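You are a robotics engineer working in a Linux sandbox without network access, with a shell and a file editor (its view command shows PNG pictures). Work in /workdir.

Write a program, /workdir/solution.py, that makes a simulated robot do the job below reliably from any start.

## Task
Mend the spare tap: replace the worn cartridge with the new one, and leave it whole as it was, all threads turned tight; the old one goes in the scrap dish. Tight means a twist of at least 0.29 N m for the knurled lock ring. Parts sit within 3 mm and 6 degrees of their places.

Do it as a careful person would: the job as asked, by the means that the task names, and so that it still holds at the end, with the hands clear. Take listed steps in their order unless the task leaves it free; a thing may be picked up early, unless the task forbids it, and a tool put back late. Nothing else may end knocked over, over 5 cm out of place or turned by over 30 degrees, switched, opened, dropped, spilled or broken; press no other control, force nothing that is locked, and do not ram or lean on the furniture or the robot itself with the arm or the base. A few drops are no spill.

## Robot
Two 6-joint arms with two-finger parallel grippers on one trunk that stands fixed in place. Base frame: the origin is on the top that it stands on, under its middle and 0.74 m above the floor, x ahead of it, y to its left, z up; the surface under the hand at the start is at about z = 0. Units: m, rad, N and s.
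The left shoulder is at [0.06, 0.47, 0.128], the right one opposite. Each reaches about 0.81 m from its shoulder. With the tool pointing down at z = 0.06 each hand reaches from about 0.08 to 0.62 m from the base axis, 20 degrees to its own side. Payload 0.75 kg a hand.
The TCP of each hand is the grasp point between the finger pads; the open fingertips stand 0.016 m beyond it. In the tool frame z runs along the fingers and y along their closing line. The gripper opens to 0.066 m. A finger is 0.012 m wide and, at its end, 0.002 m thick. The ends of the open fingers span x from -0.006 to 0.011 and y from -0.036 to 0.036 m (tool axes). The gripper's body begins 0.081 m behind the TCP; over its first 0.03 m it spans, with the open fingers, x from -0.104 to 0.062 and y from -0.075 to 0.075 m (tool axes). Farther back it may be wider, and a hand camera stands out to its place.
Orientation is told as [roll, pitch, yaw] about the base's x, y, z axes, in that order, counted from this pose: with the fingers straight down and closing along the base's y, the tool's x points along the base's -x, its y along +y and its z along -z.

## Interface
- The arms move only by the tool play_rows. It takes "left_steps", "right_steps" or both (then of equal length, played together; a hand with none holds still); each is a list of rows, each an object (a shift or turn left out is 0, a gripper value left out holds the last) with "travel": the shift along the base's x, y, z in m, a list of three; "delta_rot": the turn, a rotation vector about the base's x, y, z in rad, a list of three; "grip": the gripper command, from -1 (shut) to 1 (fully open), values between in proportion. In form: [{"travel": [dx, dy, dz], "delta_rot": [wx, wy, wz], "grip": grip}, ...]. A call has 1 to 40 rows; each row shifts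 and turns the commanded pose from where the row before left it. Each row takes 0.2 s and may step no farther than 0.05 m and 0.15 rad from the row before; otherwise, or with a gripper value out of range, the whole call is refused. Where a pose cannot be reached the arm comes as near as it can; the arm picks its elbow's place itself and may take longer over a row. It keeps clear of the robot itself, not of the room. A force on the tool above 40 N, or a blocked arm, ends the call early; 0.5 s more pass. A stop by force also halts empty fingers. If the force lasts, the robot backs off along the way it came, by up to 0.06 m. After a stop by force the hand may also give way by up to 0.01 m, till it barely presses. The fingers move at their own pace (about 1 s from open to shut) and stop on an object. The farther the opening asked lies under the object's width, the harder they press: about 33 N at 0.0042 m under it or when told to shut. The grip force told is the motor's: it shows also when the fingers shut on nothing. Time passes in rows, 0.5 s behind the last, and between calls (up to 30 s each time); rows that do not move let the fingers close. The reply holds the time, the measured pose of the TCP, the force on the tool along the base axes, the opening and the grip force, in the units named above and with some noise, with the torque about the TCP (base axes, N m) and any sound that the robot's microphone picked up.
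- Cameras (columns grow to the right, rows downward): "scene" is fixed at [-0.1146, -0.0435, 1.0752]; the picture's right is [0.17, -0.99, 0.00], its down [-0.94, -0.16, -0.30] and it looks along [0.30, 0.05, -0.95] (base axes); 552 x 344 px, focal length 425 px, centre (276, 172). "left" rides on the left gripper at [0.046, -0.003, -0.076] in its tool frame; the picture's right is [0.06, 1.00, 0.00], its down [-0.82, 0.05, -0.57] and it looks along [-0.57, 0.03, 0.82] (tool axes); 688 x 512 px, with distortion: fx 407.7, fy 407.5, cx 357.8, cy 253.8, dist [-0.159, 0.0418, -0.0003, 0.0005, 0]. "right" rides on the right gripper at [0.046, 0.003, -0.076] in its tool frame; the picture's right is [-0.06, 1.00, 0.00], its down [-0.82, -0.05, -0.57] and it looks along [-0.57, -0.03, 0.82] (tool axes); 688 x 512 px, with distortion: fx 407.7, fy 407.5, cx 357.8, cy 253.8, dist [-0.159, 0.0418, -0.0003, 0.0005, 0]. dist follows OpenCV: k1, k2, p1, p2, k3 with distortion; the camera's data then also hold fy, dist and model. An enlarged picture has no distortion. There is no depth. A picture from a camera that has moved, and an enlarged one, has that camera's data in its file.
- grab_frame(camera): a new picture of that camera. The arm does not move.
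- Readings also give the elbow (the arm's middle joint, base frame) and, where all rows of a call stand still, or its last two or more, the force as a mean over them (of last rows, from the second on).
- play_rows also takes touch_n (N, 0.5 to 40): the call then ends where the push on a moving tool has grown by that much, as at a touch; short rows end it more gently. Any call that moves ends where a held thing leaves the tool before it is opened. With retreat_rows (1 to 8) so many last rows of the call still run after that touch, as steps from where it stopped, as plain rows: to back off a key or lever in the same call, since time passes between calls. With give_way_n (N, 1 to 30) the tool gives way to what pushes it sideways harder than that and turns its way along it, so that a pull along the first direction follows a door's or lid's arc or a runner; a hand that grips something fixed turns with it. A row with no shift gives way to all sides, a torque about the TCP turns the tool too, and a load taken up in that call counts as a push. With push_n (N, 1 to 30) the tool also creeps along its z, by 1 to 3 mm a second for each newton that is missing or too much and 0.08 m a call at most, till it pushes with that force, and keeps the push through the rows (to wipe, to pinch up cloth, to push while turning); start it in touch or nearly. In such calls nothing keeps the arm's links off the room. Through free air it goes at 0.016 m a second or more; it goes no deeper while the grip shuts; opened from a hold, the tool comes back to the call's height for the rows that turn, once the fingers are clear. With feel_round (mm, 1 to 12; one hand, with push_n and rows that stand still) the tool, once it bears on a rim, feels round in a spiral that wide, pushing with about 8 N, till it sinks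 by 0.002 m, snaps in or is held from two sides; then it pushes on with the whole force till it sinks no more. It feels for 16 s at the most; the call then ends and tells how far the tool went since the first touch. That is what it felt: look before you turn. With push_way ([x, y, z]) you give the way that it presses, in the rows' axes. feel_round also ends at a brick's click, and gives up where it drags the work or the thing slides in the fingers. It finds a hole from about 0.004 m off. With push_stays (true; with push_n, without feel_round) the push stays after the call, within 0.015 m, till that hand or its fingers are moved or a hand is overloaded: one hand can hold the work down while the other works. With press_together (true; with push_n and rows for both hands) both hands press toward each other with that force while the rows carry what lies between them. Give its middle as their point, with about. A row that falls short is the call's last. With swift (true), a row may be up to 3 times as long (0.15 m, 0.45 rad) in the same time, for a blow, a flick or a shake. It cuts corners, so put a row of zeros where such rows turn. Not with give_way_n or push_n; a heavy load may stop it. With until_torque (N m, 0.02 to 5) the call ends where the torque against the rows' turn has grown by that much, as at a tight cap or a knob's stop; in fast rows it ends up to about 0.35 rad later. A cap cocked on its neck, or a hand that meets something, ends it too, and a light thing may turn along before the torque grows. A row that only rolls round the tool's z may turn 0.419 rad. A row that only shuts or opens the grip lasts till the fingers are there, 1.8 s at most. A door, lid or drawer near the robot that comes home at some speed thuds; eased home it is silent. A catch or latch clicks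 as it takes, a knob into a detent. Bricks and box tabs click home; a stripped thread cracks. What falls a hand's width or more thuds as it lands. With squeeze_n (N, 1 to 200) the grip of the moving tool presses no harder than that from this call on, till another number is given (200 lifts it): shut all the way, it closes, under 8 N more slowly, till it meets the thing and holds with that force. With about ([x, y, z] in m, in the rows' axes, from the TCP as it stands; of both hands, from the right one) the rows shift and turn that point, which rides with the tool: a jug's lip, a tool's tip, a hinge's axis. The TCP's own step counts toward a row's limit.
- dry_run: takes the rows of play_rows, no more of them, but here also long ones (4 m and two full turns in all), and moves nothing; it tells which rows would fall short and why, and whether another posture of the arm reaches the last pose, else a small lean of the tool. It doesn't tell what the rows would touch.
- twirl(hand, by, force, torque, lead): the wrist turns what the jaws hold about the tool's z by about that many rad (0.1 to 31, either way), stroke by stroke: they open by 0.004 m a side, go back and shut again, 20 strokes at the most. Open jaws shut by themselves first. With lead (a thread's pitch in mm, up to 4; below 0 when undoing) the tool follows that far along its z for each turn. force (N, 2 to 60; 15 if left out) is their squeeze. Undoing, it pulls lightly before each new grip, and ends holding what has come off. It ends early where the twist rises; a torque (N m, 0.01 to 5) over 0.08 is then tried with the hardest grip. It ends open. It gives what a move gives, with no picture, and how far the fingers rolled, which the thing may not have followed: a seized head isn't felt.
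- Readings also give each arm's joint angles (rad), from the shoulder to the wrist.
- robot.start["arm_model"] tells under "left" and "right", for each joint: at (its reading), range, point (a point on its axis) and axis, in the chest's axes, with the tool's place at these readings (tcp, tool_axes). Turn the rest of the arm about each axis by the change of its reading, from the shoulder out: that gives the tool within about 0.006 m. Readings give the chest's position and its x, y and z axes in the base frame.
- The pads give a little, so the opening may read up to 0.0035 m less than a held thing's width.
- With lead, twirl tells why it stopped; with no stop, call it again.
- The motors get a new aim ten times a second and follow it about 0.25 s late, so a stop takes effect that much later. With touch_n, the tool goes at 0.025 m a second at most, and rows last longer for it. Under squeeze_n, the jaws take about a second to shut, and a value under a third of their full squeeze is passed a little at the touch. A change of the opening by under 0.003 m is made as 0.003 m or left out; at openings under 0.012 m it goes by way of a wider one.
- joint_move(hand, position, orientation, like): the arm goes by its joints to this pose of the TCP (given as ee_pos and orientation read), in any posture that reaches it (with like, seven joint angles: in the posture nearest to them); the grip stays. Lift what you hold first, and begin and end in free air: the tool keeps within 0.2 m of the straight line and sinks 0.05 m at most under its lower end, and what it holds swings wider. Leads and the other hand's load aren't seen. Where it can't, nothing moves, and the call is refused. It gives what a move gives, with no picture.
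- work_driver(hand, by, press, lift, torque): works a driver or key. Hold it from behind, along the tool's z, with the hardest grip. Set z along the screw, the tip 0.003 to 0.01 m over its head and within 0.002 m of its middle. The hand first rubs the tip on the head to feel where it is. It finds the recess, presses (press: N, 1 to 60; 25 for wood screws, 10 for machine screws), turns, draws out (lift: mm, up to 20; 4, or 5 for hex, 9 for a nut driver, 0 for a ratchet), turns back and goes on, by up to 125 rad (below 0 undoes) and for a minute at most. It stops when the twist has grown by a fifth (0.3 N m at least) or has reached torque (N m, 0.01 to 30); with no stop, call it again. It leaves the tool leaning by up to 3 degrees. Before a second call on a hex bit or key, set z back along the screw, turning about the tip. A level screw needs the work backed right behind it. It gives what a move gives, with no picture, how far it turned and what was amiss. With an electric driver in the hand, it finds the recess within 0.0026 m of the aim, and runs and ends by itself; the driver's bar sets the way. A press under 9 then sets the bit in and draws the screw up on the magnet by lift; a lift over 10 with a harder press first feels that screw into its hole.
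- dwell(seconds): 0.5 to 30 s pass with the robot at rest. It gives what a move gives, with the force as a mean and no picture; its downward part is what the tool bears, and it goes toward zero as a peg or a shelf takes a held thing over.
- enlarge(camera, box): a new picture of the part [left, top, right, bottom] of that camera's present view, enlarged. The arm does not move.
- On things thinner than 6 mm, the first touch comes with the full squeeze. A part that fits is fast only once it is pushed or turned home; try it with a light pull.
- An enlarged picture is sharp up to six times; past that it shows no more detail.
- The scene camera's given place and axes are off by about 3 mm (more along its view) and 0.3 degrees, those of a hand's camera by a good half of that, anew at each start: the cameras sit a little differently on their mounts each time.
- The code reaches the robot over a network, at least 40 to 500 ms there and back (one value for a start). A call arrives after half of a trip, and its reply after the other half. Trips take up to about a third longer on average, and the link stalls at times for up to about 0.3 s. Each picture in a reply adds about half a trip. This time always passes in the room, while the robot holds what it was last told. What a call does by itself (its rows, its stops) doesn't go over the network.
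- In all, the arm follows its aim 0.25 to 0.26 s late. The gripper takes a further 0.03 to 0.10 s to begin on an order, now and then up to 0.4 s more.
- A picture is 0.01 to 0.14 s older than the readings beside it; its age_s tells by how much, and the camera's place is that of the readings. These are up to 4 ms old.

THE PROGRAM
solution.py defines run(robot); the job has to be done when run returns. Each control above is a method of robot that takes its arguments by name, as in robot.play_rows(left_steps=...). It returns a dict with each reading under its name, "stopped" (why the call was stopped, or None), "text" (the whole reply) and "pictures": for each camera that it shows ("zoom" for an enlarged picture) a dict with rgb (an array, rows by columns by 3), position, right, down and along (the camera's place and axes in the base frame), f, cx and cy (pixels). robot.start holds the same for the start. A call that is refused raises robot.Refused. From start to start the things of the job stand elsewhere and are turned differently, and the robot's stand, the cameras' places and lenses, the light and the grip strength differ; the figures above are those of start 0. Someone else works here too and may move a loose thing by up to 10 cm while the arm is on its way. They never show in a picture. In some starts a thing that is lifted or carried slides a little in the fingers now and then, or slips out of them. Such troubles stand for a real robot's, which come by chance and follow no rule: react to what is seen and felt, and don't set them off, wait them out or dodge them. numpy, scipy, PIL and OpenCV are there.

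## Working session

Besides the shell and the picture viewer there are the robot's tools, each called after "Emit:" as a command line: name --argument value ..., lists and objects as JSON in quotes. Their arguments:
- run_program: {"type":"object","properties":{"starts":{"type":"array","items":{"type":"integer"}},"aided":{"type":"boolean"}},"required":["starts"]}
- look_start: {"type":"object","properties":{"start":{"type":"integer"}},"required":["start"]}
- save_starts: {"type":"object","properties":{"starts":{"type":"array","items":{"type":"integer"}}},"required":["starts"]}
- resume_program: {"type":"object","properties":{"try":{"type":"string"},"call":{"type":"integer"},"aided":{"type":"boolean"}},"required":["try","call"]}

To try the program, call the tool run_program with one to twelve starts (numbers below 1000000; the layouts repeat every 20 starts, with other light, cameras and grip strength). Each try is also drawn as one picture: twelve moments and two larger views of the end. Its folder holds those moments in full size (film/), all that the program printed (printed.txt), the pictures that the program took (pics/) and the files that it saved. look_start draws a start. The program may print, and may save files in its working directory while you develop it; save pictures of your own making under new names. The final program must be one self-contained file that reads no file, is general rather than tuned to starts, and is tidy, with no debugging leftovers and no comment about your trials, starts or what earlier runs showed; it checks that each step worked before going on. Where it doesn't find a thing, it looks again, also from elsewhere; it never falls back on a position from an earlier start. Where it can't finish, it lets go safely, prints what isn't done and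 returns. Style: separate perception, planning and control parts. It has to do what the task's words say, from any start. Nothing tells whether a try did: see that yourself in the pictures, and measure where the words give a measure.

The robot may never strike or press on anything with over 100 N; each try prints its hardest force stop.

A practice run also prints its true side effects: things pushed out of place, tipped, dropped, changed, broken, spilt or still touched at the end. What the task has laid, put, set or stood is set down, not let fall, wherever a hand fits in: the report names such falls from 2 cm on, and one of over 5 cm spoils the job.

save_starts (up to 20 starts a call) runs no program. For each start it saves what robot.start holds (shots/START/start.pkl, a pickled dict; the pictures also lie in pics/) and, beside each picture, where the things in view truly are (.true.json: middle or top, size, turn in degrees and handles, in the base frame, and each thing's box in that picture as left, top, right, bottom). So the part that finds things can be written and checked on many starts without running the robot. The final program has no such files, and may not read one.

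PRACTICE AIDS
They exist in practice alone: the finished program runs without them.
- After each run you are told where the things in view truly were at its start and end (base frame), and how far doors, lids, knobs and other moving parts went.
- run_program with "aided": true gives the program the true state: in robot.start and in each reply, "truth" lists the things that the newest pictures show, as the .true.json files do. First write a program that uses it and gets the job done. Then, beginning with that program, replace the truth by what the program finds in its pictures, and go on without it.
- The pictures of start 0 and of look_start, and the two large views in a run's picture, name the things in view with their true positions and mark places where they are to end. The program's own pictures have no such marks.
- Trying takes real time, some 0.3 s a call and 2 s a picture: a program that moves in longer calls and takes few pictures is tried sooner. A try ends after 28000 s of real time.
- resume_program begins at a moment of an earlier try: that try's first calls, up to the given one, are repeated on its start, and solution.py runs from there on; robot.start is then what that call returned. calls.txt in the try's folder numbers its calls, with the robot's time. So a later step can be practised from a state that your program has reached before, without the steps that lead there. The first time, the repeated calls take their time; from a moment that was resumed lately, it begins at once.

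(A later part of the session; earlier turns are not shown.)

```bash
cd /workdir; ls; ls src dev runs; wc -l src/*; cat src/00_head.py src/10_model.py
```

```text
dev
pics
runs
shots
solution.py
src
start0
dev:
an1.py
an2.py
an3.py
ba.pkl
ba.py
ba2.pkl
ba2.py
ba3.py
ba4.py
base0.py
dims.py
e1.py
e10.py
e11.py
e12.py
e13.py
e2.py
e3.py
e4.py
e5.py
e6.py
e7.py
e8.py
e9.py
ex.py
fing.py
harness.py
kin.py
lib.py
mk.sh
prof.py
rp.py
t1.py
t2.py
top.py
tri.py
ts.py
v.py
v2.py
vis0.py

runs:
002_start0
003_start0
004_start0
004_start1
004_start12
004_start18
005_start0
005_start12
006_start12
007_start12
008_start12
009_start12
010_start12
011_start12
012_start12
013_start12
014_start12
015_start18

src:
00_head.py
10_model.py
20_camera.py
21_bench.py
22_shape.py
23_parts.py
30_calib.py
40_arm.py
41_hand.py
   87 src/00_head.py
   27 src/10_model.py
  191 src/20_camera.py
  183 src/21_bench.py
  114 src/22_shape.py
   30 src/23_parts.py
   68 src/30_calib.py
  192 src/40_arm.py
   57 src/41_hand.py
  949 total
"""Replace the cartridge of the spare tap.

The tap is taken apart from the top down, the cartridges are swapped and the
parts go back on in the order of the leaflet.

All places are given in the bench frame: its origin lies on the table under the
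tap's axis, x points to the tap's back plate, y along the board to the pegs, z up.
"""
import copy
from dataclasses import dataclass

import cv2
import numpy as np
from scipy.spatial.transform import Rotation

MM = 0.001
UP = np.array([0.0, 0.0, 1.0])
FINGERS_DOWN = np.diag([-1.0, 1.0, -1.0])


class Failure(Exception):
    """A step that cannot be finished."""


def mm(*values):
    return np.array(values, float) * MM


def unit(vectors):
    return vectors / (np.linalg.norm(vectors, axis=-1, keepdims=True) + 1e-12)


def turn(rotvec):
    return cv2.Rodrigues(np.array(rotvec, float))[0]


def rotvec_of(matrix):
    return Rotation.from_matrix(matrix).as_rotvec()


def wrap(angle, period=2 * np.pi):
    return (angle + period / 2) % period - period / 2


@dataclass
class Pose:
    """A place p and the axes R (as columns) of a frame."""
    p: np.ndarray
    R: np.ndarray

    def __matmul__(self, other):
        return Pose(self.p + self.R @ other.p, self.R @ other.R)

    def inverse(self):
        return Pose(-self.R.T @ self.p, self.R.T)

    def apply(self, points):
        return np.asarray(points) @ self.R.T + self.p

    def moved(self, twist):
        """Shifted by twist[:3] and turned about its own place by twist[3:]."""
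        return Pose(self.p + twist[:3], turn(twist[3:]) @ self.R)

    def shifted(self, shift):
        return Pose(self.p + shift, self.R)

    def twist_to(self, other):
        return np.r_[other.p - self.p, rotvec_of(other.R @ self.R.T)]

    @property
    def yaw(self):
        return np.arctan2(-self.R[0, 1], self.R[1, 1])

    @property
    def tilt(self):
        return np.arccos(min(1.0, abs(self.R[2, 2])))


def upright(place, yaw=0.0):
    return Pose(np.array(place, float), turn(yaw * UP))


def tool_pose(place, yaw):
    """The tool at a place with its fingers straight down."""
    return Pose(np.array(place, float), turn(yaw * UP) @ FINGERS_DOWN)


# =============================================================================
# Shapes of the bench, the parts and the fingers
# =============================================================================

BOARD_TOP = 9 * MM
BOARD_X, BOARD_Y = mm(-115.1, 84.8), 335.4 * MM
PLATE_X, PLATE_Y, PLATE_TOP = mm(-55.1, 70), 109.5 * MM, 16.4 * MM
WALL_FRONT, WALL_TOP = 64.6 * MM, 108.6 * MM
BODY_DOTS = {"red": mm(12, 60, 86.9), "blue": mm(12, -60, 86.9)}
PEGS = (mm(45, 215, 0), mm(45, 285, 0))

# The tap's body, pipes and spout as capsules: (start, end, radius).
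TAP_BODY = [(mm(0, 0, 50), mm(0, 0, 110), 31 * MM), (mm(13, -75, 66), mm(13, 75, 66), 23 * MM),
            (mm(13, 75, 66), mm(50, 75, 66), 22 * MM), (mm(13, -75, 66), mm(50, -75, 66), 22 * MM),
            (mm(0, 0, 38), mm(-35, -155, 38), 14 * MM)]

# A finger at full opening, in the tool frame: three edges at its tip with their free sides.
FULL_OPENING = 66 * MM
FINGER_REACH = 16 * MM
FINGER_EDGES = ((mm(8.15, 34.5, 16.1), mm(10.55, 39.8, 4.1), (1, 0, 1)),
                (mm(6.7, 33, 16.1), mm(-1.9, 33, 16.1), (0, -1, 0)),
                (mm(-1.9, 33, 16.1), mm(-8.7, 34.8, -4.9), (-0.3, -1, 0)))
# Corners of two convex pieces that cover a finger and its carriage in the hand's picture.
FINGER_HULLS = (mm((8, 33, 17), (8, 36, 17), (-3, 33, 17), (-22, 34, -40), (20, 66, -44), (0, 66, -44)),
                mm((20, 37, -44), (20, 66, -44), (-22, 34, -40), (10, 66, -62), (-22, 34, -62)))
```

```bash
cd /workdir; cat src/20_camera.py src/21_bench.py
```

```text
# =============================================================================
# Perception
# =============================================================================

def remembered(method):
    """Works a picture's map out only once."""
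    def lookup(self, argument):
        key = method.__name__, argument
        if key not in self.kept:
            self.kept[key] = method(self, argument)
    return lookup


class Picture:
    """An image with its lens, and the camera's pose as the robot reads it."""

    def __init__(self, data):
        self.rgb = cv2.GaussianBlur(np.asarray(data["rgb"], np.float32), (0, 0), 0.8)
        self.size = np.array(self.rgb.shape[1::-1])
        u, _, vt = np.linalg.svd(np.array([data["right"], data["down"], data["along"]], float).T)
        self.pose = Pose(np.array(data["position"], float), u @ vt)
        self.focal = np.array([data["f"], data.get("fy", data["f"])], float)
        self.centre = np.array([data["cx"], data["cy"]], float) - 0.5
        self.dist = np.array(data.get("dist", np.zeros(5)), float)
        self.mask = np.ones(self.rgb.shape[:2], bool)
        self.kept = {}

    def at(self, pose):
        """The same picture with its camera put at another pose."""
        other = copy.copy(self)
        other.pose = pose
        return other

    def project(self, points):
        local = (np.asarray(points) - self.pose.p) @ self.pose.R
        xy = local[..., :2] / np.maximum(local[..., 2:], 1e-3)
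        x, y = xy[..., 0], xy[..., 1]
        r2 = np.minimum(x * x + y * y, 2.0)
        k1, k2, p1, p2, k3 = self.dist
        gain = 1 + r2 * (k1 + r2 * (k2 + r2 * k3))
        u = x * gain + 2 * p1 * x * y + p2 * (r2 + 2 * x * x)
        v = y * gain + p1 * (r2 + 2 * y * y) + 2 * p2 * x * y
        return np.stack([u, v], -1) * self.focal + self.centre

    def shows(self, pixels, margin=5, masked=True):
        """Which pixels lie in the picture and are not behind the fingers."""
        inside = ((pixels > margin) & (pixels < self.size - margin - 1)).all(-1)
        if not masked:
            return inside
        index = np.where(inside[..., None], pixels, 0).astype(int)
        return inside & self.mask[index[..., 1], index[..., 0]]

    def normals(self, points, tangents, outward):
        """Pixels of edge points, and the edges' normals in the picture."""
        pixels = self.project(points)
        along = unit(self.project(points + 1e-4 * tangents) - pixels)
        normal = np.stack([-along[..., 1], along[..., 0]], -1)
        side = ((self.project(points + 1e-4 * outward) - pixels) * normal).sum(-1, keepdims=True)
        return pixels, normal * np.where(side < 0, -1, 1)

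    @remembered
    def colour(self, name):
        """How strongly each pixel has the named colour; from 1 on it clearly has it."""
        r, g, b = self.rgb.transpose(2, 0, 1)
        if name == "yellow":
            return (np.minimum(r, 1.25 * g) - b) / (r + 10) / 0.55
        return {"red": r - g - 0.8 * abs(g - b), "blue": b - r}[name] / 25

    @remembered
    def dots(self, colour):
        """Middles of the small round blobs of a colour."""
        strength = self.colour(colour)
        count, labels, stats, _ = cv2.connectedComponentsWithStats((strength > 1).astype(np.uint8))
        dots = []
        for label in range(1, count):
            x, y, w, h, area = stats[label]
            if not (15 <= area <= 1500 and area > 0.6 * w * h and max(w, h) < 2.2 * min(w, h)):
                continue
            window = slice(max(y - 3, 0), y + h + 3), slice(max(x - 3, 0), x + w + 3)
            blob = labels[window] == label
            level = strength[window] / np.percentile(strength[window][blob], 80)
            weight = np.clip((level - 0.35) / 0.3, 0, 1) * cv2.dilate(blob.astype(np.uint8), np.ones((5, 5)))
            moments = cv2.moments(weight.astype(np.float32))
            dots.append([window[1].start + moments["m10"] / moments["m00"],
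                         window[0].start + moments["m01"] / moments["m00"]])
        return np.array(dots).reshape(-1, 2)

    @remembered
    def grain(self, blur):
        """The direction of the nearby edges as the cosine and sine of twice their normal's angle."""
        dy, dx = np.gradient(self.rgb, axis=(0, 1))
        xx, yy, xy = (dx * dx).sum(2), (dy * dy).sum(2), (dx * dy).sum(2)
        grain = np.dstack([xx - yy, 2 * xy]) / (xx + yy + 60)[..., None]
        return cv2.GaussianBlur(grain, (0, 0), blur) * max(1.0, blur / 2)


def sample(image, pixels):
    """Bilinear values of an image at pixels of any array shape."""
    flat = np.asarray(pixels, np.float32).reshape(-1, 2)
    count, width = len(flat), 1024
    grid = np.zeros((count // width + 1, width, 2), np.float32)
    grid.reshape(-1, 2)[:count] = flat
    values = cv2.remap(image, grid, None, cv2.INTER_LINEAR, borderMode=cv2.BORDER_REPLICATE)
    return values.reshape((-1,) + image.shape[2:])[:count].reshape(pixels.shape[:-1] + image.shape[2:])


def find_edges(image, pixels, normals, reach):
    """Offset and strength of the best edge within reach along each normal.

    In a one-channel image the edge must rise along the normal; in a colour
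    image any change of colour counts.
    """
    steps = np.arange(-reach - 1.5, reach + 1.51, 0.5)
    along = np.stack([-normals[:, 1], normals[:, 0]], 1)
    grid = (pixels[:, None, None] + steps[None, :, None, None] * normals[:, None, None]
            + np.arange(-2.0, 2.1)[None, None, :, None] * along[:, None, None])
    profile = sample(image, grid).mean(2)
    rise = profile[:, 4:] - profile[:, :-4]
    if rise.ndim == 3:
        rise = np.linalg.norm(rise, axis=2)
    steps = steps[3:-3]
    before, middle, after = rise[:, :-2], rise[:, 1:-1], rise[:, 2:]
    peaks = np.where((middle >= before) & (middle >= after), middle, 0)
    best = (np.sqrt(np.maximum(peaks, 0)) * np.exp(-0.5 * (steps / reach) ** 2)).argmax(1)
    pick = np.arange(len(pixels)), best
    bend = np.minimum(before[pick] - 2 * middle[pick] + after[pick], -1e-6)
    return steps[best] + 0.5 * np.clip(0.5 * (before[pick] - after[pick]) / bend, -1, 1), peaks[pick]


@dataclass
class Edges:
    """Points on edges, with the edges' directions and the side that is brighter."""
    points: np.ndarray
    tangents: np.ndarray
    outward: np.ndarray

    @staticmethod
    def line(start, end, outward, count):
        points = np.linspace(start, end, count + 2)[1:-1]
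        return Edges(points, np.tile(unit(end - start), (count, 1)), np.tile(np.array(outward, float), (count, 1)))

    @staticmethod
    def circle(radius, height, count, sign=1):
        angles = (np.arange(count) + 0.5) * 2 * np.pi / count
        radial = np.stack([np.cos(angles), np.sin(angles), 0 * angles], 1)
        return Edges(radius * radial + height * UP, np.cross(UP, radial), sign * radial)

    @staticmethod
    def join(groups):
        return Edges(*(np.vstack([getattr(g, name) for g in groups]) for name in ("points", "tangents", "outward")))

    def __getitem__(self, keep):
        return Edges(self.points[keep], self.tangents[keep], self.outward[keep])

    def __len__(self):
        return len(self.points)

    def placed(self, pose):
        return Edges(pose.apply(self.points), self.tangents @ pose.R.T, self.outward @ pose.R.T)

    def match(self, picture, image, reach, least):
        """The edge points that were found, with their pixels and normals."""
        pixels, normals = picture.normals(self.points, self.tangents, self.outward)
        offset, strength = find_edges(image, pixels, normals, reach)
        found = (strength > least) & picture.shows(pixels)
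        return found, (pixels + offset[:, None] * normals)[found], normals[found]


def robust_fit(residual, x, information, scale, rounds=3):
    """Gauss-Newton with Cauchy weights and a prior at zero; gives x and the data's information."""
    for _ in range(rounds):
        r = residual(x)
        jacobian = np.array([(residual(x + 1e-6 * e) - r) / 1e-6 for e in np.eye(len(x))]).T
        weighted = jacobian.T / (1 + (r / scale) ** 2)
        normal = weighted @ jacobian
        x = x - np.linalg.solve(normal + information, weighted @ r + information @ x)
    return x, normal


def hidden(points, eye, capsules):
    """Which points lie behind one of the capsules (start, end, radius) as seen from eye."""
    blocked = np.zeros(len(points), bool)
    sight = points[:, None] + (eye - points)[:, None] * np.linspace(0.01, 0.98, 60)[:, None]
    for start, end, radius in capsules:
        axis = end - start
        share = np.clip((sight - start) @ axis / (axis @ axis + 1e-12), 0, 1)
        blocked |= np.linalg.norm(sight - start - share[..., None] * axis, axis=2).min(1) < radius
    return blocked


def board_edges():
    lines = []
    for side in (1, -1):
        start, end = (np.array([x, side * BOARD_Y, BOARD_TOP]) for x in BOARD_X)
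        lines.append(Edges.line(start, end, (0, -side, 0), 30))
    for x, inward in zip(BOARD_X, (1, -1)):
        start, end = (np.array([x, y, BOARD_TOP]) for y in (-BOARD_Y, BOARD_Y))
        lines.append(Edges.line(start, end, (inward, 0, 0), 90))
    return Edges.join(lines)


def stand_edges(eye):
    """The outline of the tap's dark stand as it shows from eye."""
    def line(start, end, outward, count):
        return Edges.line(np.array(start), np.array(end), outward, count)

    front, back = PLATE_X
    z = BOARD_TOP if eye[0] < front else PLATE_TOP
    lines = [line((front, -PLATE_Y, z), (front, PLATE_Y, z), (-1, 0, 0), 40)]
    if eye[0] < back:
        lines.append(line((back, -PLATE_Y, WALL_TOP), (back, PLATE_Y, WALL_TOP), (1, 0, 0), 30))
    for side in (1, -1):
        y, outside = side * PLATE_Y, side * eye[1] > PLATE_Y
        z, x = (BOARD_TOP, back) if outside else (PLATE_TOP, WALL_FRONT)
        lines += [line((front, y, z), (0.05, y, z), (0, side, 0), 24),
                  line((x, y, 0.02), (x, y, WALL_TOP), (outside, side * (not outside), 0), 12)]
    return Edges.join(lines)


def behind_wall(points, eye):
    share = (PLATE_X[1] - 2 * MM - points[:, 0]) / (eye[0] - points[:, 0] + 1e-9)
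    crossing = points + (eye - points) * share[:, None]
    return ((share > 0) & (share < 1) & (abs(points[:, 0] - PLATE_X[1]) > 6 * MM)
            & (abs(crossing[:, 1]) < PLATE_Y + 4 * MM) & (crossing[:, 2] < WALL_TOP + 3 * MM))


def stand_pose(offset):
    """The stand's frame from its offset (x, y, turn) on the board."""
    return upright((offset[0], offset[1], 0), offset[2])


def visible_bench(picture, stand, things):
    """The edges of board and stand that show among things, and which of them are the stand's."""
    back, board = stand.inverse(), board_edges()
    eye = back.apply(picture.pose.p)
    edges = Edges.join([board, stand_edges(eye).placed(stand)])
    keep = picture.shows(picture.project(edges.points))
    points = back.apply(edges.points[keep])
    keep[keep] = ~(hidden(points, eye, TAP_BODY) | behind_wall(points, eye))
    for shape, pose in things:
        keep &= ~shape.hides(pose.inverse().apply(edges.points), pose.inverse().apply(picture.pose.p), 2 * MM)
    return edges[keep], (np.arange(len(edges)) >= len(board))[keep]


def edge_score(picture, slopes, edges):
    """How well edges agree with the picture's gradient."""
    pixels, normals = picture.normals(edges.points, edges.tangents, edges.outward)
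    rise = (sample(slopes, pixels) * normals).sum(-1)
    return (np.tanh(rise) * picture.shows(pixels)).sum(-1)


def slopes_of(image, blur):
    """Gradient of the smoothed log image, scaled so that a clear edge gives about 1."""
    smooth = cv2.GaussianBlur(np.log(image + 10), (0, 0), blur)
    return np.dstack(np.gradient(smooth)[::-1]) * blur * 6


@dataclass
class CameraFit:
    """A change of the camera's pose (six numbers) and of the stand's offset (three)."""
    change: np.ndarray
    information: np.ndarray
    inliers: int
    share: float


def refine_camera(picture, offset, change, covariance, things, reaches):
    """Moves the camera and the stand till the bench's edges and dots fit."""
    image, prior = picture.rgb[..., 0].copy(), np.linalg.inv(covariance)
    for reach in reaches:
        view, stand = picture.at(picture.pose.moved(change[:6])), stand_pose(offset + change[6:])
        edges, on_stand = visible_bench(view, stand, things)
        if len(edges) < 12:
            return CameraFit(change, np.zeros((9, 9)), 0, 0.0)
        found, pixels, normals = edges.match(view, image, reach, 8)
        points, on_stand = edges.points[found], on_stand[found]
        for colour, spot in BODY_DOTS.items():
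            pixel = view.project(stand.apply(spot))
            misses = np.linalg.norm(picture.dots(colour) - pixel, axis=1)
            if len(misses) and misses.min() < reach and view.shows(pixel, 10):
                points, on_stand = np.vstack([points] + 2 * [stand.apply(spot)]), np.r_[on_stand, True, True]
                pixels = np.vstack([pixels] + 2 * [picture.dots(colour)[misses.argmin()]])
                normals = np.vstack([normals, 2 * np.eye(2)])

        def residual(x):
            moved = np.where(on_stand[:, None], (stand_pose(offset + x[6:]) @ stand.inverse()).apply(points), points)
            return ((picture.at(picture.pose.moved(x[:6])).project(moved) - pixels) * normals).sum(1)

        change, information = robust_fit(residual, change, prior, reach / 4)
    inliers = int((abs(residual(change)) < 0.8).sum())
    return CameraFit(change, information, inliers, inliers / len(edges))


def fit_camera(picture, offset, covariance, things):
    """The correction of a camera's expected pose that the bench in its picture asks for."""
    best = refine_camera(picture, offset, np.zeros(9), covariance, things, (8, 4, 3, 2))
    if np.sqrt(np.trace(covariance[3:6, 3:6])) < 0.015 and best.share > 0.75:
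        return best
    slopes = slopes_of(picture.rgb[..., 0], 5)
    edges = Edges.join([board_edges(), stand_edges(picture.pose.p).placed(stand_pose(offset))])
    edges = edges[~hidden(edges.points, picture.pose.p, TAP_BODY)][::2]
    changes = np.random.default_rng(0).multivariate_normal(np.zeros(9), covariance, 2500)
    scores = np.array([edge_score(picture.at(picture.pose.moved(c[:6])), slopes, edges) for c in changes])
    fits = [refine_camera(picture, offset, changes[i], covariance, things, (16, 8, 4, 3, 2))
            for i in np.argsort(-scores)[:8]]
    return max([best] + fits, key=lambda f: f.inliers - 0.5 * f.change @ np.linalg.solve(covariance, f.change))


def find_bench(picture):
    """The bench frame in the robot's frame, from a picture of the scene camera, or None."""
    cell, half = 5 * MM, 72
    xs, ys = np.arange(-0.35, 0.95, cell), np.arange(-0.8, 0.8, cell)
    ground = np.stack(np.meshgrid(xs, ys, [BOARD_TOP], indexing="ij"), -1)[:, :, 0]
    pixels = picture.project(ground)
    slopes = slopes_of(sample(picture.rgb[..., 0].copy(), pixels), 1.3)[..., ::-1]
    size = np.linalg.norm(slopes, axis=2, keepdims=True)
    slopes = (slopes * np.tanh(size) / (size + 1e-6) * picture.shows(pixels, 2)[..., None]).astype(np.float32)
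    outline = Edges.join([board_edges(), stand_edges(np.zeros(3))])
    outline = outline[outline.points[:, 2] <= PLATE_TOP]
    guesses = []
    for yaw in np.radians(np.arange(-180, 180, 1.5)):
        edges = outline.placed(upright(np.zeros(3), yaw))
        stamp = np.zeros((2 * half + 1, 2 * half + 1, 2), np.float32)
        np.add.at(stamp, tuple((np.round(edges.points[:, :2] / cell).astype(int) + half).T), edges.outward[:, :2])
        _, score, _, (j, i) = cv2.minMaxLoc(cv2.matchTemplate(slopes, stamp, cv2.TM_CCORR))
        guesses.append((score, upright([xs[i + half], ys[j + half], 0], yaw)))
    covariance = np.diag([0.03] * 6 + [0.002, 0.002, 0.005]) ** 2
    best, inliers = None, 90
    for _, bench in sorted(guesses, key=lambda g: -g[0])[:4]:
        view = picture.at(bench.inverse() @ picture.pose)
        fit = refine_camera(view, np.zeros(3), np.zeros(9), covariance, [], (5, 3, 2, 2))
        if fit.inliers > inliers:
            best, inliers = view.pose.moved(fit.change[:6]), fit.inliers
    if best is None:
        return None
    bench = picture.pose @ best.inverse()
    return upright(bench.p * [1, 1, 0], bench.yaw)


def finger_edges(opening):
    lines = []
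    for side in (1, -1):
        mirror, shift = np.array([1, side, 1]), np.array([0, side * (opening - FULL_OPENING) / 2, 0])
        for start, end, outward in FINGER_EDGES:
            lines.append(Edges.line(start * mirror + shift, end * mirror + shift, outward * mirror, 14)[1:-1])
    return Edges.join(lines)


def fit_mount(picture, opening):
    """The camera's true pose on the tool, from the fingertips; picture.pose is the stated one."""
    image, edges, shift = picture.rgb[..., 0].copy(), finger_edges(opening), np.zeros(3)
    for reach in (20, 12, 6, 3, 3):
        found, pixels, normals = edges.match(picture.at(picture.pose.shifted(shift)), image, reach, 12)

        def residual(x):
            return ((picture.at(picture.pose.shifted(x)).project(edges.points[found]) - pixels) * normals).sum(1)

        shift, information = robust_fit(residual, shift, np.eye(3) / (3 * MM) ** 2, reach / 4)
    good = (abs(residual(shift)) < 0.7).sum() > 0.6 * len(edges)
    return picture.pose.shifted(shift) if good and np.linalg.eigvalsh(information)[0] > (0.3 * MM) ** -2 else None


def finger_mask(picture, opening):
    """The pixels that the fingers leave free; picture.pose is the camera's pose on the tool."""
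    covered = np.zeros(picture.mask.shape, np.uint8)
    for side in (1, -1):
        for corners in FINGER_HULLS:
            corners = (corners + [0, (opening - FULL_OPENING) / 2, 0]) * [1, side, 1]
            pixels = np.clip(picture.project(corners), -3000, 3000)
            cv2.fillConvexPoly(covered, cv2.convexHull(pixels.astype(np.int32)), 1)
    return cv2.dilate(covered, np.ones((9, 9), np.uint8)) == 0
```

```bash
cd /workdir; cat src/22_shape.py src/23_parts.py src/30_calib.py
```

```text
class Shape:
    """A part's look in its own frame: z is its axis, the origin lies at its foot.

    solids are cylinders (radius, bottom, top) that hide what lies behind them,
    rims are circles (radius, height) and lines pairs of points that show as
    edges, dots are coloured spots, and paint is a colour with points that have it.
    """

    def __init__(self, solids=(), rims=(), lines=(), dots=None, paint=None):
        self.solids, self.dots, self.paint = np.reshape(solids, (-1, 3)), dots or {}, paint
        groups = [Edges.circle(radius, height, int(radius * 2400) + 12) for radius, height in rims]
        groups += [Edges.line(start, end, np.cross(end - start, (0.1, 0.2, 1)), int(np.linalg.norm(end - start) * 400))
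                   for start, end in lines]
        self.edges = Edges.join(groups)

    def hides(self, points, eye, margin=-0.3 * MM):
        """Which points lie in or behind the solids, grown by margin, as seen from eye."""
        way, blocked = eye - points + 1e-9, np.zeros(len(points), bool)
        closest = -(points[:, :2] * way[:, :2]).sum(1) / (way[:, :2] ** 2).sum(1)
        for radius, bottom, top in self.solids + [margin, -margin, margin]:
            enter, leave = np.sort(([bottom, top] - points[:, 2:]) / way[:, 2:], axis=1).clip(0, 1).T
            nearest = points[:, :2] + np.clip(closest, enter, leave)[:, None] * way[:, :2]
            blocked |= (leave > enter) & (np.linalg.norm(nearest, axis=1) < radius)
        return blocked

    def seen(self, picture, pose, others):
        """The edges that show when the part stands at pose among other (shape, pose) pairs."""
        points = pose.apply(self.edges.points)
        keep = picture.shows(picture.project(points))
        for shape, place in [(self, pose)] + others:
            back = place.inverse()
            keep &= ~shape.hides(back.apply(points), back.apply(picture.pose.p))
        return self.edges[keep]

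    def has_colour(self, picture, places, axes):
        """The share of the paint's points that have its colour, for each of many poses."""
        if self.paint is None:
            return np.ones(len(places))
        colour, points = self.paint
        pixels = picture.project(points @ axes.transpose(0, 2, 1) + places[:, None])
        shown = picture.shows(pixels)
        return ((sample(picture.colour(colour), pixels) > 1) & shown).sum(1) / np.maximum(shown.sum(1), 1)


@dataclass
class Sighting:
    """Where a part was seen, and how much of what should show of it was found."""
    pose: Pose
    share: float
    inliers: int


def refine_shape(picture, shape, pose, freedoms, others, reaches=(6, 3, 2, 2)):
    """Moves a shape by its freedoms (twists, each one standard deviation long) till it fits."""
    x = np.zeros(len(freedoms))
    for reach in reaches:
        place = pose.moved(x @ freedoms)
        edges = shape.seen(picture, place, others)
        if len(edges) < 15:
            return Sighting(pose, 0.0, 0)
        found, pixels, normals = edges.placed(place).match(picture, picture.rgb, reach, 10)
        points, expected = edges.points[found], len(edges)
        for colour, spot in shape.dots.items():
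            pixel = picture.project(place.apply(spot))
            misses = np.linalg.norm(picture.dots(colour) - pixel, axis=1)
            expected += 2 * DOT_WEIGHT
            if len(misses) and misses.min() < 2 * reach:
                points = np.vstack([points] + 2 * DOT_WEIGHT * [spot])
                pixels = np.vstack([pixels] + 2 * DOT_WEIGHT * [picture.dots(colour)[misses.argmin()]])
                normals = np.vstack([normals] + DOT_WEIGHT * [np.eye(2)])

        def residual(step):
            return ((picture.project(pose.moved(step @ freedoms).apply(points)) - pixels) * normals).sum(1)

        x, _ = robust_fit(residual, x, np.eye(len(x)), reach / 3)
    place, inliers = pose.moved(x @ freedoms), int((abs(residual(x)) < 1.0).sum())
    coloured = shape.has_colour(picture, place.p[None], place.R[None])[0] > 0.3
    return Sighting(place, coloured * inliers / expected, coloured * inliers)


def score_poses(picture, shape, places, axes, blur):
    """How well the shape's edges follow those of the picture, for each of many like poses."""
    middle = Pose(places.mean(0), axes[len(axes) // 2]).inverse()
    edges = shape.edges[~shape.hides(shape.edges.points, middle.apply(picture.pose.p))][::2]
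    axes = axes.transpose(0, 2, 1)
    points = edges.points @ axes + places[:, None]
    pixels = picture.project(points)
    along = unit(picture.project(points + 1e-4 * edges.tangents @ axes) - pixels)
    doubled = np.stack([along[..., 1] ** 2 - along[..., 0] ** 2, -2 * along[..., 0] * along[..., 1]], -1)
    shown = picture.shows(pixels)
    scores = ((sample(picture.grain(blur), pixels) * doubled).sum(-1) * shown).sum(1)
    scores /= np.maximum(shown.sum(1), 0.6 * len(edges))
    for colour, spot in shape.dots.items():
        misses = np.linalg.norm(picture.project(spot @ axes + places)[:, None] - picture.dots(colour), axis=2)
        scores += 0.3 * np.exp(-0.5 * (misses.min(1, initial=1e3) / (3 * blur)) ** 2)
    return scores


def find_shape(picture, shape, guesses, freedoms, others, step):
    """The best fit of a shape from groups (places, axes) of guesses that lie about step apart."""
    ranked = []
    for places, axes in guesses:
        likely = picture.shows(picture.project(places), -60, masked=False)
        likely[likely] = shape.has_colour(picture, places[likely], axes[likely]) > 0.25
        if likely.any():
            places, axes = places[likely], axes[likely]
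            blur = 0.5 * step * picture.focal[0] / np.linalg.norm(places.mean(0) - picture.pose.p)
            scores = score_poses(picture, shape, places, axes, int(np.clip(round(blur), 1, 8)))
            ranked += [(scores[i], Pose(places[i], axes[i])) for i in np.argsort(-scores)[:4]]
    ranked.sort(key=lambda entry: -entry[0])
    fits = [refine_shape(picture, shape, pose, freedoms, others, (10, 6, 3, 2, 2)) for _, pose in ranked[:8]]
    return max(fits, key=lambda fit: fit.share * min(fit.inliers, 50), default=Sighting(None, 0.0, 0))


def ring_of(radius, height, count=8):
    return Edges.circle(radius * MM, height * MM, count).points


def square(half, height, gap=0.0):
    """The four sides of a level square, each short of the corners by gap."""
    sides = [mm((half, gap - half, height), (half, half - gap, height))]
    return [sides[0] @ turn(quarter * np.pi / 2 * UP).T for quarter in range(4)]


def cartridge_shape(paint):
    return Shape(mm((17.5, 0, 34.2), (10.6, 34.2, 54.4), (5, 54.4, 74.7)),
                 mm((17.5, 34.2), (10.6, 54.4), (17.5, 0), (10.7, 35)),
                 square(5, 74.7) + [mm((x, y, 55), (x, y, 74.7)) for x in (-5, 5) for y in (-5, 5)], paint=paint)


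DOT_WEIGHT = 6
HANDLE_SHAPE = Shape(mm((22, 0, 17), (17, 17, 23)), mm((18.3, 23.3)),
                     [mm((-22, y, 21.6), (-86, y, 31.6)) for y in (-8, 8)] + [mm((-88.2, -8, 31.6), (-88.2, 8, 31.6))],
                     dots={"red": mm(-6.2, 4, 24.8), "blue": mm(-6.2, -4, 24.8)})
DOME_SHAPE = Shape(mm((29.6, 0, 37.1), (27, 37.1, 40)), mm((27, 40), (9, 40), (29.6, 37.1)))
LIMIT_SHAPE = Shape(mm((16, 0, 9)), mm((15.85, 9), (11.75, 9), (16.1, 0.2)), paint=("red", ring_of(13.8, 9)))
LOCK_SHAPE = Shape(mm((26, 0, 19.5), (24.85, 19.5, 21)), mm((24.85, 21), (11.2, 21), (26, -0.3)))
WASHER_SHAPE = Shape(mm((18.5, 0, 5)), mm((18.5, 5), (11.8, 5), (18.6, 0)))
WORN_SHAPE = cartridge_shape(None)
NEW_SHAPE = cartridge_shape(("blue", ring_of(14, 35)))
SLEEVE_SHAPE = Shape(mm((21, 109, 121), (26, 60, 109)), mm((20.6, 121), (18.3, 121), (26, 109)))
DISH_SHAPE = Shape(lines=square(47.6, 25, 10) + square(45.5, 24.4, 10), paint=("yellow", ring_of(30, 4)))


class Calibration:
    """Where a tool truly is in the bench frame, from its joint readings.

    A Kalman filter over joint offsets, joint flex, the bench's place, the tool's
    offset and the stand's place on the board; each picture of the bench updates it.
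    """
    FLEX, BENCH, TOOL, STAND = slice(6, 9), slice(9, 15), slice(15, 18), slice(18, 21)
    SPREAD = np.r_[[0.035] * 6, [0.03] * 3, [0.008] * 3, [0.006] * 3, [0.001] * 3, 0.002, 0.002, 0.01]
    WANDER = np.r_[[0.006] * 3, [0.012] * 3]    # of the bench's place, per metre of travel
    JITTER = np.r_[[0.0003] * 3, [0.001] * 3]
    CREEP = np.array([0.0004, 0.0004, 0.001])

    def __init__(self, chain, bench):
        self.chain, self.to_bench = chain, bench.inverse()
        self.state = np.zeros(len(self.SPREAD))
        self.covariance = np.diag(self.SPREAD ** 2)
        self.seen_from = None

    @property
    def stand(self):
        return stand_pose(self.state[self.STAND])

    def true_pose(self, q, state=None):
        state = self.state if state is None else state
        upper, fore = levers(q)
        shoulder, elbow, wrist = state[self.FLEX] * [upper + fore - 0.4, fore - 0.25, upper - 0.1]
        pose = self.to_bench @ self.chain.forward(q + state[:6] + [0, shoulder, elbow, 0, wrist, 0])[0]
        return pose.shifted(pose.R @ state[self.TOOL]).moved(state[self.BENCH])

    def joints_for(self, goal, q):
        """The joint readings near q at which the tool truly is at goal, or None."""
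        for _ in range(5):
            error = self.true_pose(q).twist_to(goal)
            turned = self.to_bench.R.T
            q = self.chain.inverse(self.chain.forward(q)[0].moved(np.r_[turned @ error[:3], turned @ error[3:]]), q)
            if q is None:
                break
        return q

    def expect(self, q, mount):
        """The camera's expected pose, the Jacobian of a camera fit by the state, and the state's covariance."""
        camera = self.true_pose(q) @ mount
        steps = np.eye(len(self.state))
        jacobian = np.array([camera.twist_to(self.true_pose(q, self.state + 1e-5 * s) @ mount) for s in steps]).T / 1e-5
        way = 0.0 if self.seen_from is None else np.linalg.norm(camera.p - self.seen_from)
        covariance = self.covariance.copy()
        covariance[self.BENCH, self.BENCH] += np.diag((self.WANDER * min(way, 0.15)) ** 2 + self.JITTER ** 2)
        covariance[self.STAND, self.STAND] += np.diag(self.CREEP ** 2)
        return camera, np.vstack([jacobian, steps[self.STAND]]), covariance

    def update(self, picture, q, mount, things):
        """Fits the picture to the bench and learns from it; tells whether it fitted."""
        camera, jacobian, covariance = self.expect(q, mount)
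        spread = jacobian @ covariance @ jacobian.T
        fit = fit_camera(picture.at(camera), self.state[self.STAND], spread, things)
        self.last_fit = fit
        if fit.inliers < 25 or fit.share < 0.55:
            return False
        gain = covariance @ jacobian.T @ np.linalg.inv(spread)
        after = np.linalg.inv(np.linalg.inv(spread) + fit.information)
        self.covariance = covariance - gain @ (spread - after) @ gain.T
        self.state = self.state + gain @ fit.change
        left = (self.true_pose(q) @ mount).twist_to(camera.moved(fit.change[:6]))
        self.state[self.BENCH] += np.linalg.solve(jacobian[:6, self.BENCH], left)
        self.seen_from = camera.p
        return True
```

```bash
cd /workdir; cat src/40_arm.py src/41_hand.py dev/harness.py dev/mk.sh
```

```text
# =============================================================================
# Control
# =============================================================================

JOINTS = [0, 1, 3, 4, 5, 6]
STIFFNESS = np.array([150.0, 300.0, 300.0, 40.0, 70.0, 20.0])    # N m / rad


class Chain:
    """An arm's kinematics as the robot reckons them."""

    def __init__(self, start, side):
        model = start["arm_model"][side]
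        chest = Pose(np.array(start["chest position"]), np.array(start["chest axes"], float).T)
        self.at = np.array(model["at"])[JOINTS]
        self.limits = np.array(model["range"])[JOINTS]
        self.points = chest.apply(np.array(model["point"])[JOINTS])
        self.axes = unit(np.array(model["axis"])[JOINTS] @ chest.R.T)
        u, _, vt = np.linalg.svd(np.array(model["tool_axes"]).T)
        self.tool = chest @ Pose(np.array(model["tcp"]), u @ vt)

    def forward(self, q):
        """The tool's pose and its Jacobian."""
        link, points, axes = Pose(np.zeros(3), np.eye(3)), [], []
        for point, axis, angle in zip(self.points, self.axes, q - self.at):
            points.append(link.apply(point))
            axes.append(link.R @ axis)
            rotation = turn(axis * angle)
            link = link @ Pose(point - rotation @ point, rotation)
        pose = link @ self.tool
        return pose, np.hstack([np.cross(axes, pose.p - np.array(points)), axes]).T

    def inverse(self, goal, q):
        """The joint angles near q that reach goal, or None."""
        for _ in range(40):
            pose, jacobian = self.forward(q)
            error = pose.twist_to(goal)
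            if abs(error).max() < 1e-6:
                inside = (q > self.limits[:, 0] + 0.03) & (q < self.limits[:, 1] - 0.03)
                return q if inside.all() else None
            step = np.linalg.solve(jacobian.T @ jacobian + 1e-7 * np.eye(6), jacobian.T @ error)
            q = q + step * min(1.0, 0.3 / abs(step).max())
        return None


def levers(q):
    """How far the upper arm and the forearm each reach out level."""
    return 0.3 * np.sin(q[1]) + 0.06 * np.cos(q[1]), 0.3 * np.sin(q[1] + q[2])


class Arm:
    """Moves one arm in the poses that it reads, making up for sag and friction joint by joint."""

    def __init__(self, link, side):
        self.link, self.side = link, side
        self.chain = Chain(link.state, side)
        self.aim = self.pose
        self.bias = np.zeros(6)
        self.stopped = None

    def reading(self, name):
        return self.link.state[f"{self.side}_{name}"]

    @property
    def pose(self):
        axes = Rotation.from_euler("xyz", self.reading("orientation")).as_matrix() @ FINGERS_DOWN
        return Pose(np.array(self.reading("ee_pos")), axes)

    @property
    def q(self):
        """The joint angles, sharpened by the finer reading of the tool's place."""
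        q = np.array(self.reading("joint angles"))[JOINTS]
        pose, jacobian = self.chain.forward(q)
        weights = np.array([5.0, 5.0, 5.0, 1.0, 1.0, 1.0])
        system = np.vstack([jacobian * weights[:, None], np.eye(6)])
        return q + np.linalg.lstsq(system, np.r_[pose.twist_to(self.pose) * weights, np.zeros(6)], rcond=None)[0]

    @property
    def opening(self):
        return self.reading("gripper_width")

    @property
    def force(self):
        return np.array(self.reading("wrist_force"))

    def lead(self, q, way):
        """How far the aim must lie beyond q for joints that move in the given ways (-1 to 1)."""
        upper, fore = levers(q)
        sag = np.array([0, -0.062 * upper - 0.045 * fore, -0.028 * fore, 0, 0, 0])
        friction = np.array([0.002, 0.005 + 0.03 * (upper + fore), 0.0075, 0.003, 0.0043, 0.002])
        return sag + friction * way + self.bias

    def play(self, aims, **options):
        """Sends the motors through the given joint aims."""
        rows = []
        for q in aims:
            pose = self.chain.forward(q)[0]
            twist = self.aim.twist_to(pose)
            parts = int(max(np.linalg.norm(twist[:3]) / 0.049, np.linalg.norm(twist[3:]) / 0.149)) + 1
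            rows += parts * [{"travel": list(twist[:3] / parts), "delta_rot": list(twist[3:] / parts)}]
            self.aim = pose
        for first in range(0, len(rows), 40):
            self.command("play_rows", **{f"{self.side}_steps": rows[first:first + 40]}, **options)
            if self.stopped:
                break

    def command(self, name, **arguments):
        reply = self.link.call(name, **arguments)
        self.stopped = reply["stopped"]
        if self.stopped:
            self.aim = self.pose
        return reply

    def joint_path(self, goals, speed):
        """Joint angles along straight lines through the goals, easing out at the end."""
        start, q, path = self.pose, self.q, []
        for number, goal in enumerate(goals, 1):
            twist = start.twist_to(goal)
            rows = max(np.linalg.norm(twist[:3]) / speed, np.linalg.norm(twist[3:]) / 0.13, 1e-3)
            least = max(np.linalg.norm(twist[:3]) / (1.2 * MM), np.linalg.norm(twist[3:]) / 0.015, 1e-3)
            done = 0.0
            while done < 1:
                step = 1 / rows
                if number == len(goals):
                    step = min(step, max(0.55 * (1 - done), 1 / least))
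                done = min(1.0, done + step)
                q = self.chain.inverse(start.moved(twist * done), q)
                if q is None:
                    raise Failure(f"the {self.side} arm cannot reach a pose")
                path.append(q)
            start = goal
        return path

    def move(self, goals, speed=0.035, free=True, push=None, **options):
        """Goes through the goals. In free air it learns its bias; push is a force to end with."""
        previous, way, aims = self.q, np.zeros(6), []
        path = self.joint_path(goals, speed)
        for q in path:
            change = q - previous
            going = way * change > 0
            way = np.where(going, np.clip(way + change / 0.002, -1, 1), np.clip(change / 0.002, -1, 1))
            if not aims:
                aims.append(previous + self.lead(previous, way))
            aims.append(q + self.lead(q, way))
            previous = q
        if push is None:
            aims += [aims[-1], previous + self.lead(previous, 0)]
        else:
            strain = self.chain.forward(previous)[1][:3].T @ push / STIFFNESS
            steps = int(np.linalg.norm(push) / 4) + 1
            aims += [aims[-1] + strain * k / steps for k in range(1, steps + 1)] + [aims[-1] + strain]
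        self.play(aims, **options)
        miss = previous - self.q
        if free and not self.stopped:
            self.bias += np.where(abs(miss) > 0.008, 0.8, 0.4) * miss * abs(way)
        return miss

    def roll(self, angle, step=0.4, **options):
        """Turns the wrist alone; a positive angle is counter-clockwise from above."""
        rows = int(abs(angle) / step) + 1
        axis = -self.aim.R[:, 2]
        self.aim = self.aim.moved(np.r_[np.zeros(3), axis * angle])
        return self.command("play_rows", **{f"{self.side}_steps": rows * [{"delta_rot": list(axis * angle / rows)}]},
                            **options)

    def relax(self):
        """Lets the arm stay where it is without pressing."""
        q = self.q
        self.play([q + self.lead(q, 0)])

    def grip(self, opening, squeeze=None):
        options = {} if squeeze is None else {"squeeze_n": squeeze}
        value = float(np.clip(2 * opening / FULL_OPENING - 1, -1, 1))
        self.command("play_rows", **{f"{self.side}_steps": [{"grip": value}]}, **options)


class Link:
    """The calls to the robot, and its latest readings."""

    def __init__(self, robot):
        self.robot = robot
        self.state = {name: value for name, value in robot.start.items() if name != "pictures"}

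    def call(self, name, **arguments):
        reply = getattr(self.robot, name)(**arguments)
        self.state.update({key: value for key, value in reply.items() if key != "pictures"})
        return reply

    def picture(self, camera):
        return Picture(self.call("grab_frame", camera=camera)["pictures"][camera])


class Hand:
    """An arm with its camera, worked in true poses of the bench frame."""

    def __init__(self, link, side, bench):
        self.link, self.side = link, side
        self.arm = Arm(link, side)
        self.calibration = Calibration(self.arm.chain, bench)
        self.mount = None
        self.correction = np.zeros(6)

    @property
    def q(self):
        return self.arm.q + self.correction

    @property
    def pose(self):
        return self.calibration.true_pose(self.q)

    def as_read(self, goals):
        q, start, poses = self.arm.q, self.pose, []
        for goal in goals:
            turning = wrap(goal.yaw - start.yaw)
            for share in (0.5, 1.0) if abs(turning) > 1 else (1.0,):
                q = self.calibration.joints_for(start.moved(start.twist_to(goal) * share), q)
                if q is None:
                    raise Failure(f"the {self.side} arm cannot reach a pose")
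            poses.append(self.arm.chain.forward(q)[0])
            start = goal
        return poses

    def move(self, *goals, **options):
        self.correction = np.zeros(6)
        return self.arm.move(self.as_read(goals), **options)

    def settle(self, goal, within=0.5 * MM, tries=4):
        """Goes to goal through free air and corrects till the tool is there."""
        for _ in range(tries):
            error = self.pose.twist_to(goal)
            if np.linalg.norm(error[:3] * [1, 1, 0.5]) < within and np.linalg.norm(error[3:]) < 25 * within:
                return
            self.move(goal)

    def look(self, obstacles):
        """Takes a picture, brings the calibration up to date, and gives the picture at its true pose."""
        picture = self.link.picture(self.side)
        if self.mount is None:
            self.stated_mount = self.arm.pose.inverse() @ picture.pose
            self.mount = fit_mount(picture.at(self.stated_mount), self.arm.opening)
        mount = self.mount or self.stated_mount
        picture.mask = finger_mask(picture.at(mount), self.arm.opening)
        q = self.arm.chain.inverse(picture.pose @ self.stated_mount.inverse(), self.arm.q)
        if q is not None:
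            self.correction = q - self.arm.q
        self.fitted = self.calibration.update(picture, self.q, mount, obstacles)
        return picture.at(self.pose @ mount)


# ---- development only
import pickle, os
np.set_printoptions(precision=2,suppress=True,linewidth=200)
class Spy:
    def __init__(s,robot,n0=0):
        s.robot=robot; s.start=robot.start; s.log=[]; s.n=n0; s.truth={}; s.pics=0
        for t in robot.start.get('truth',[]): s.truth[t['name']]=t
    def __getattr__(s,name):
        f=getattr(s.robot,name)
        if name=='Refused': return f
        def g(**kw):
            r=f(**kw); s.n+=1
            d={k:v for k,v in r.items() if k!='pictures'}
            d['pictures']={c:{k:v for k,v in p.items() if k!='rgb'} for c,p in r.get('pictures',{}).items()}
            s.log.append((s.n,name,kw,d))
            for t in r.get('truth',[]): s.truth[t['name']]=t
            if r.get('stopped'): print('  !',s.n,name,r['stopped'][:200])
            if 'sound' in r['text'] or 'heard' in r['text']: print('  ~',s.n,[l for l in r['text'].split('\n') if 'sound' in l or 'heard' in l])
            return r
        return g
def P(pose): return f"{pose.p*1000} yaw {np.degrees(pose.yaw):.1f} tilt {np.degrees(pose.R[:2,2])}"
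def show(h,tag=''):
    a=h.arm; print(SPY.n,tag,P(h.pose),'F',a.force.round(0),'T',np.array(a.reading('ft_torque')),'w %.1f'%(a.opening*1000),a.reading('finger_force'))
def tr(*names):
    for n in names:
        for k,t in SPY.truth.items():
            if n in k and 'size' in t and 'centre' in t: print('   truth',k,(np.array(t['centre'])-ORIGIN)*1000,np.array(t['size'])*1000,'yaw',t['yaw'],'tilt',t['tilt'],np.array(t['foot_top_z'])*1000)
def keep(pic,name):
    pickle.dump((np.clip(pic.rgb,0,255).astype(np.uint8),pic.pose.p,pic.pose.R,pic.focal,pic.centre,pic.dist,pic.mask,dict(SPY.truth)),open(f'k_{SPY.n:04d}_{name}.pkl','wb'))
class _Pk(pickle.Pickler):
    def persistent_id(s,o):
        if isinstance(o,Spy): return 'spy'
        if isinstance(o,type) and globals().get(o.__name__) is o and o.__module__==Pose.__module__: return 'c:'+o.__name__
class _Un(pickle.Unpickler):
    def persistent_load(s,i): return SPY if i=='spy' else globals()[i[2:]]
def checkpoint(obj,name):
    with open(f'cp_{name}.pkl','wb') as f: _Pk(f).dump((SPY.n,obj,ORIGIN,SPY.truth))
    print('CHECKPOINT',name,'call',SPY.n)
def restore(path):
    global ORIGIN
    SPY.n,obj,ORIGIN,SPY.truth=_Un(open(path,'rb')).load(); return obj
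def run(robot):
    global SPY,ORIGIN
    import sys; sys.stdout=open('notes.txt','w',buffering=1)
    SPY=Spy(robot); ORIGIN=np.zeros(3)
    if 'tap stand' in SPY.truth: ORIGIN=(np.array(SPY.truth['tap stand']['centre'])+[-0.008,0.027,0])*[1,1,0]
    try: main(SPY)
    finally: pickle.dump(SPY.log,open('log.pkl','wb'))
#!/bin/bash
cd /workdir; cat src/[0-8]*.py dev/harness.py dev/$1 > solution.py
```

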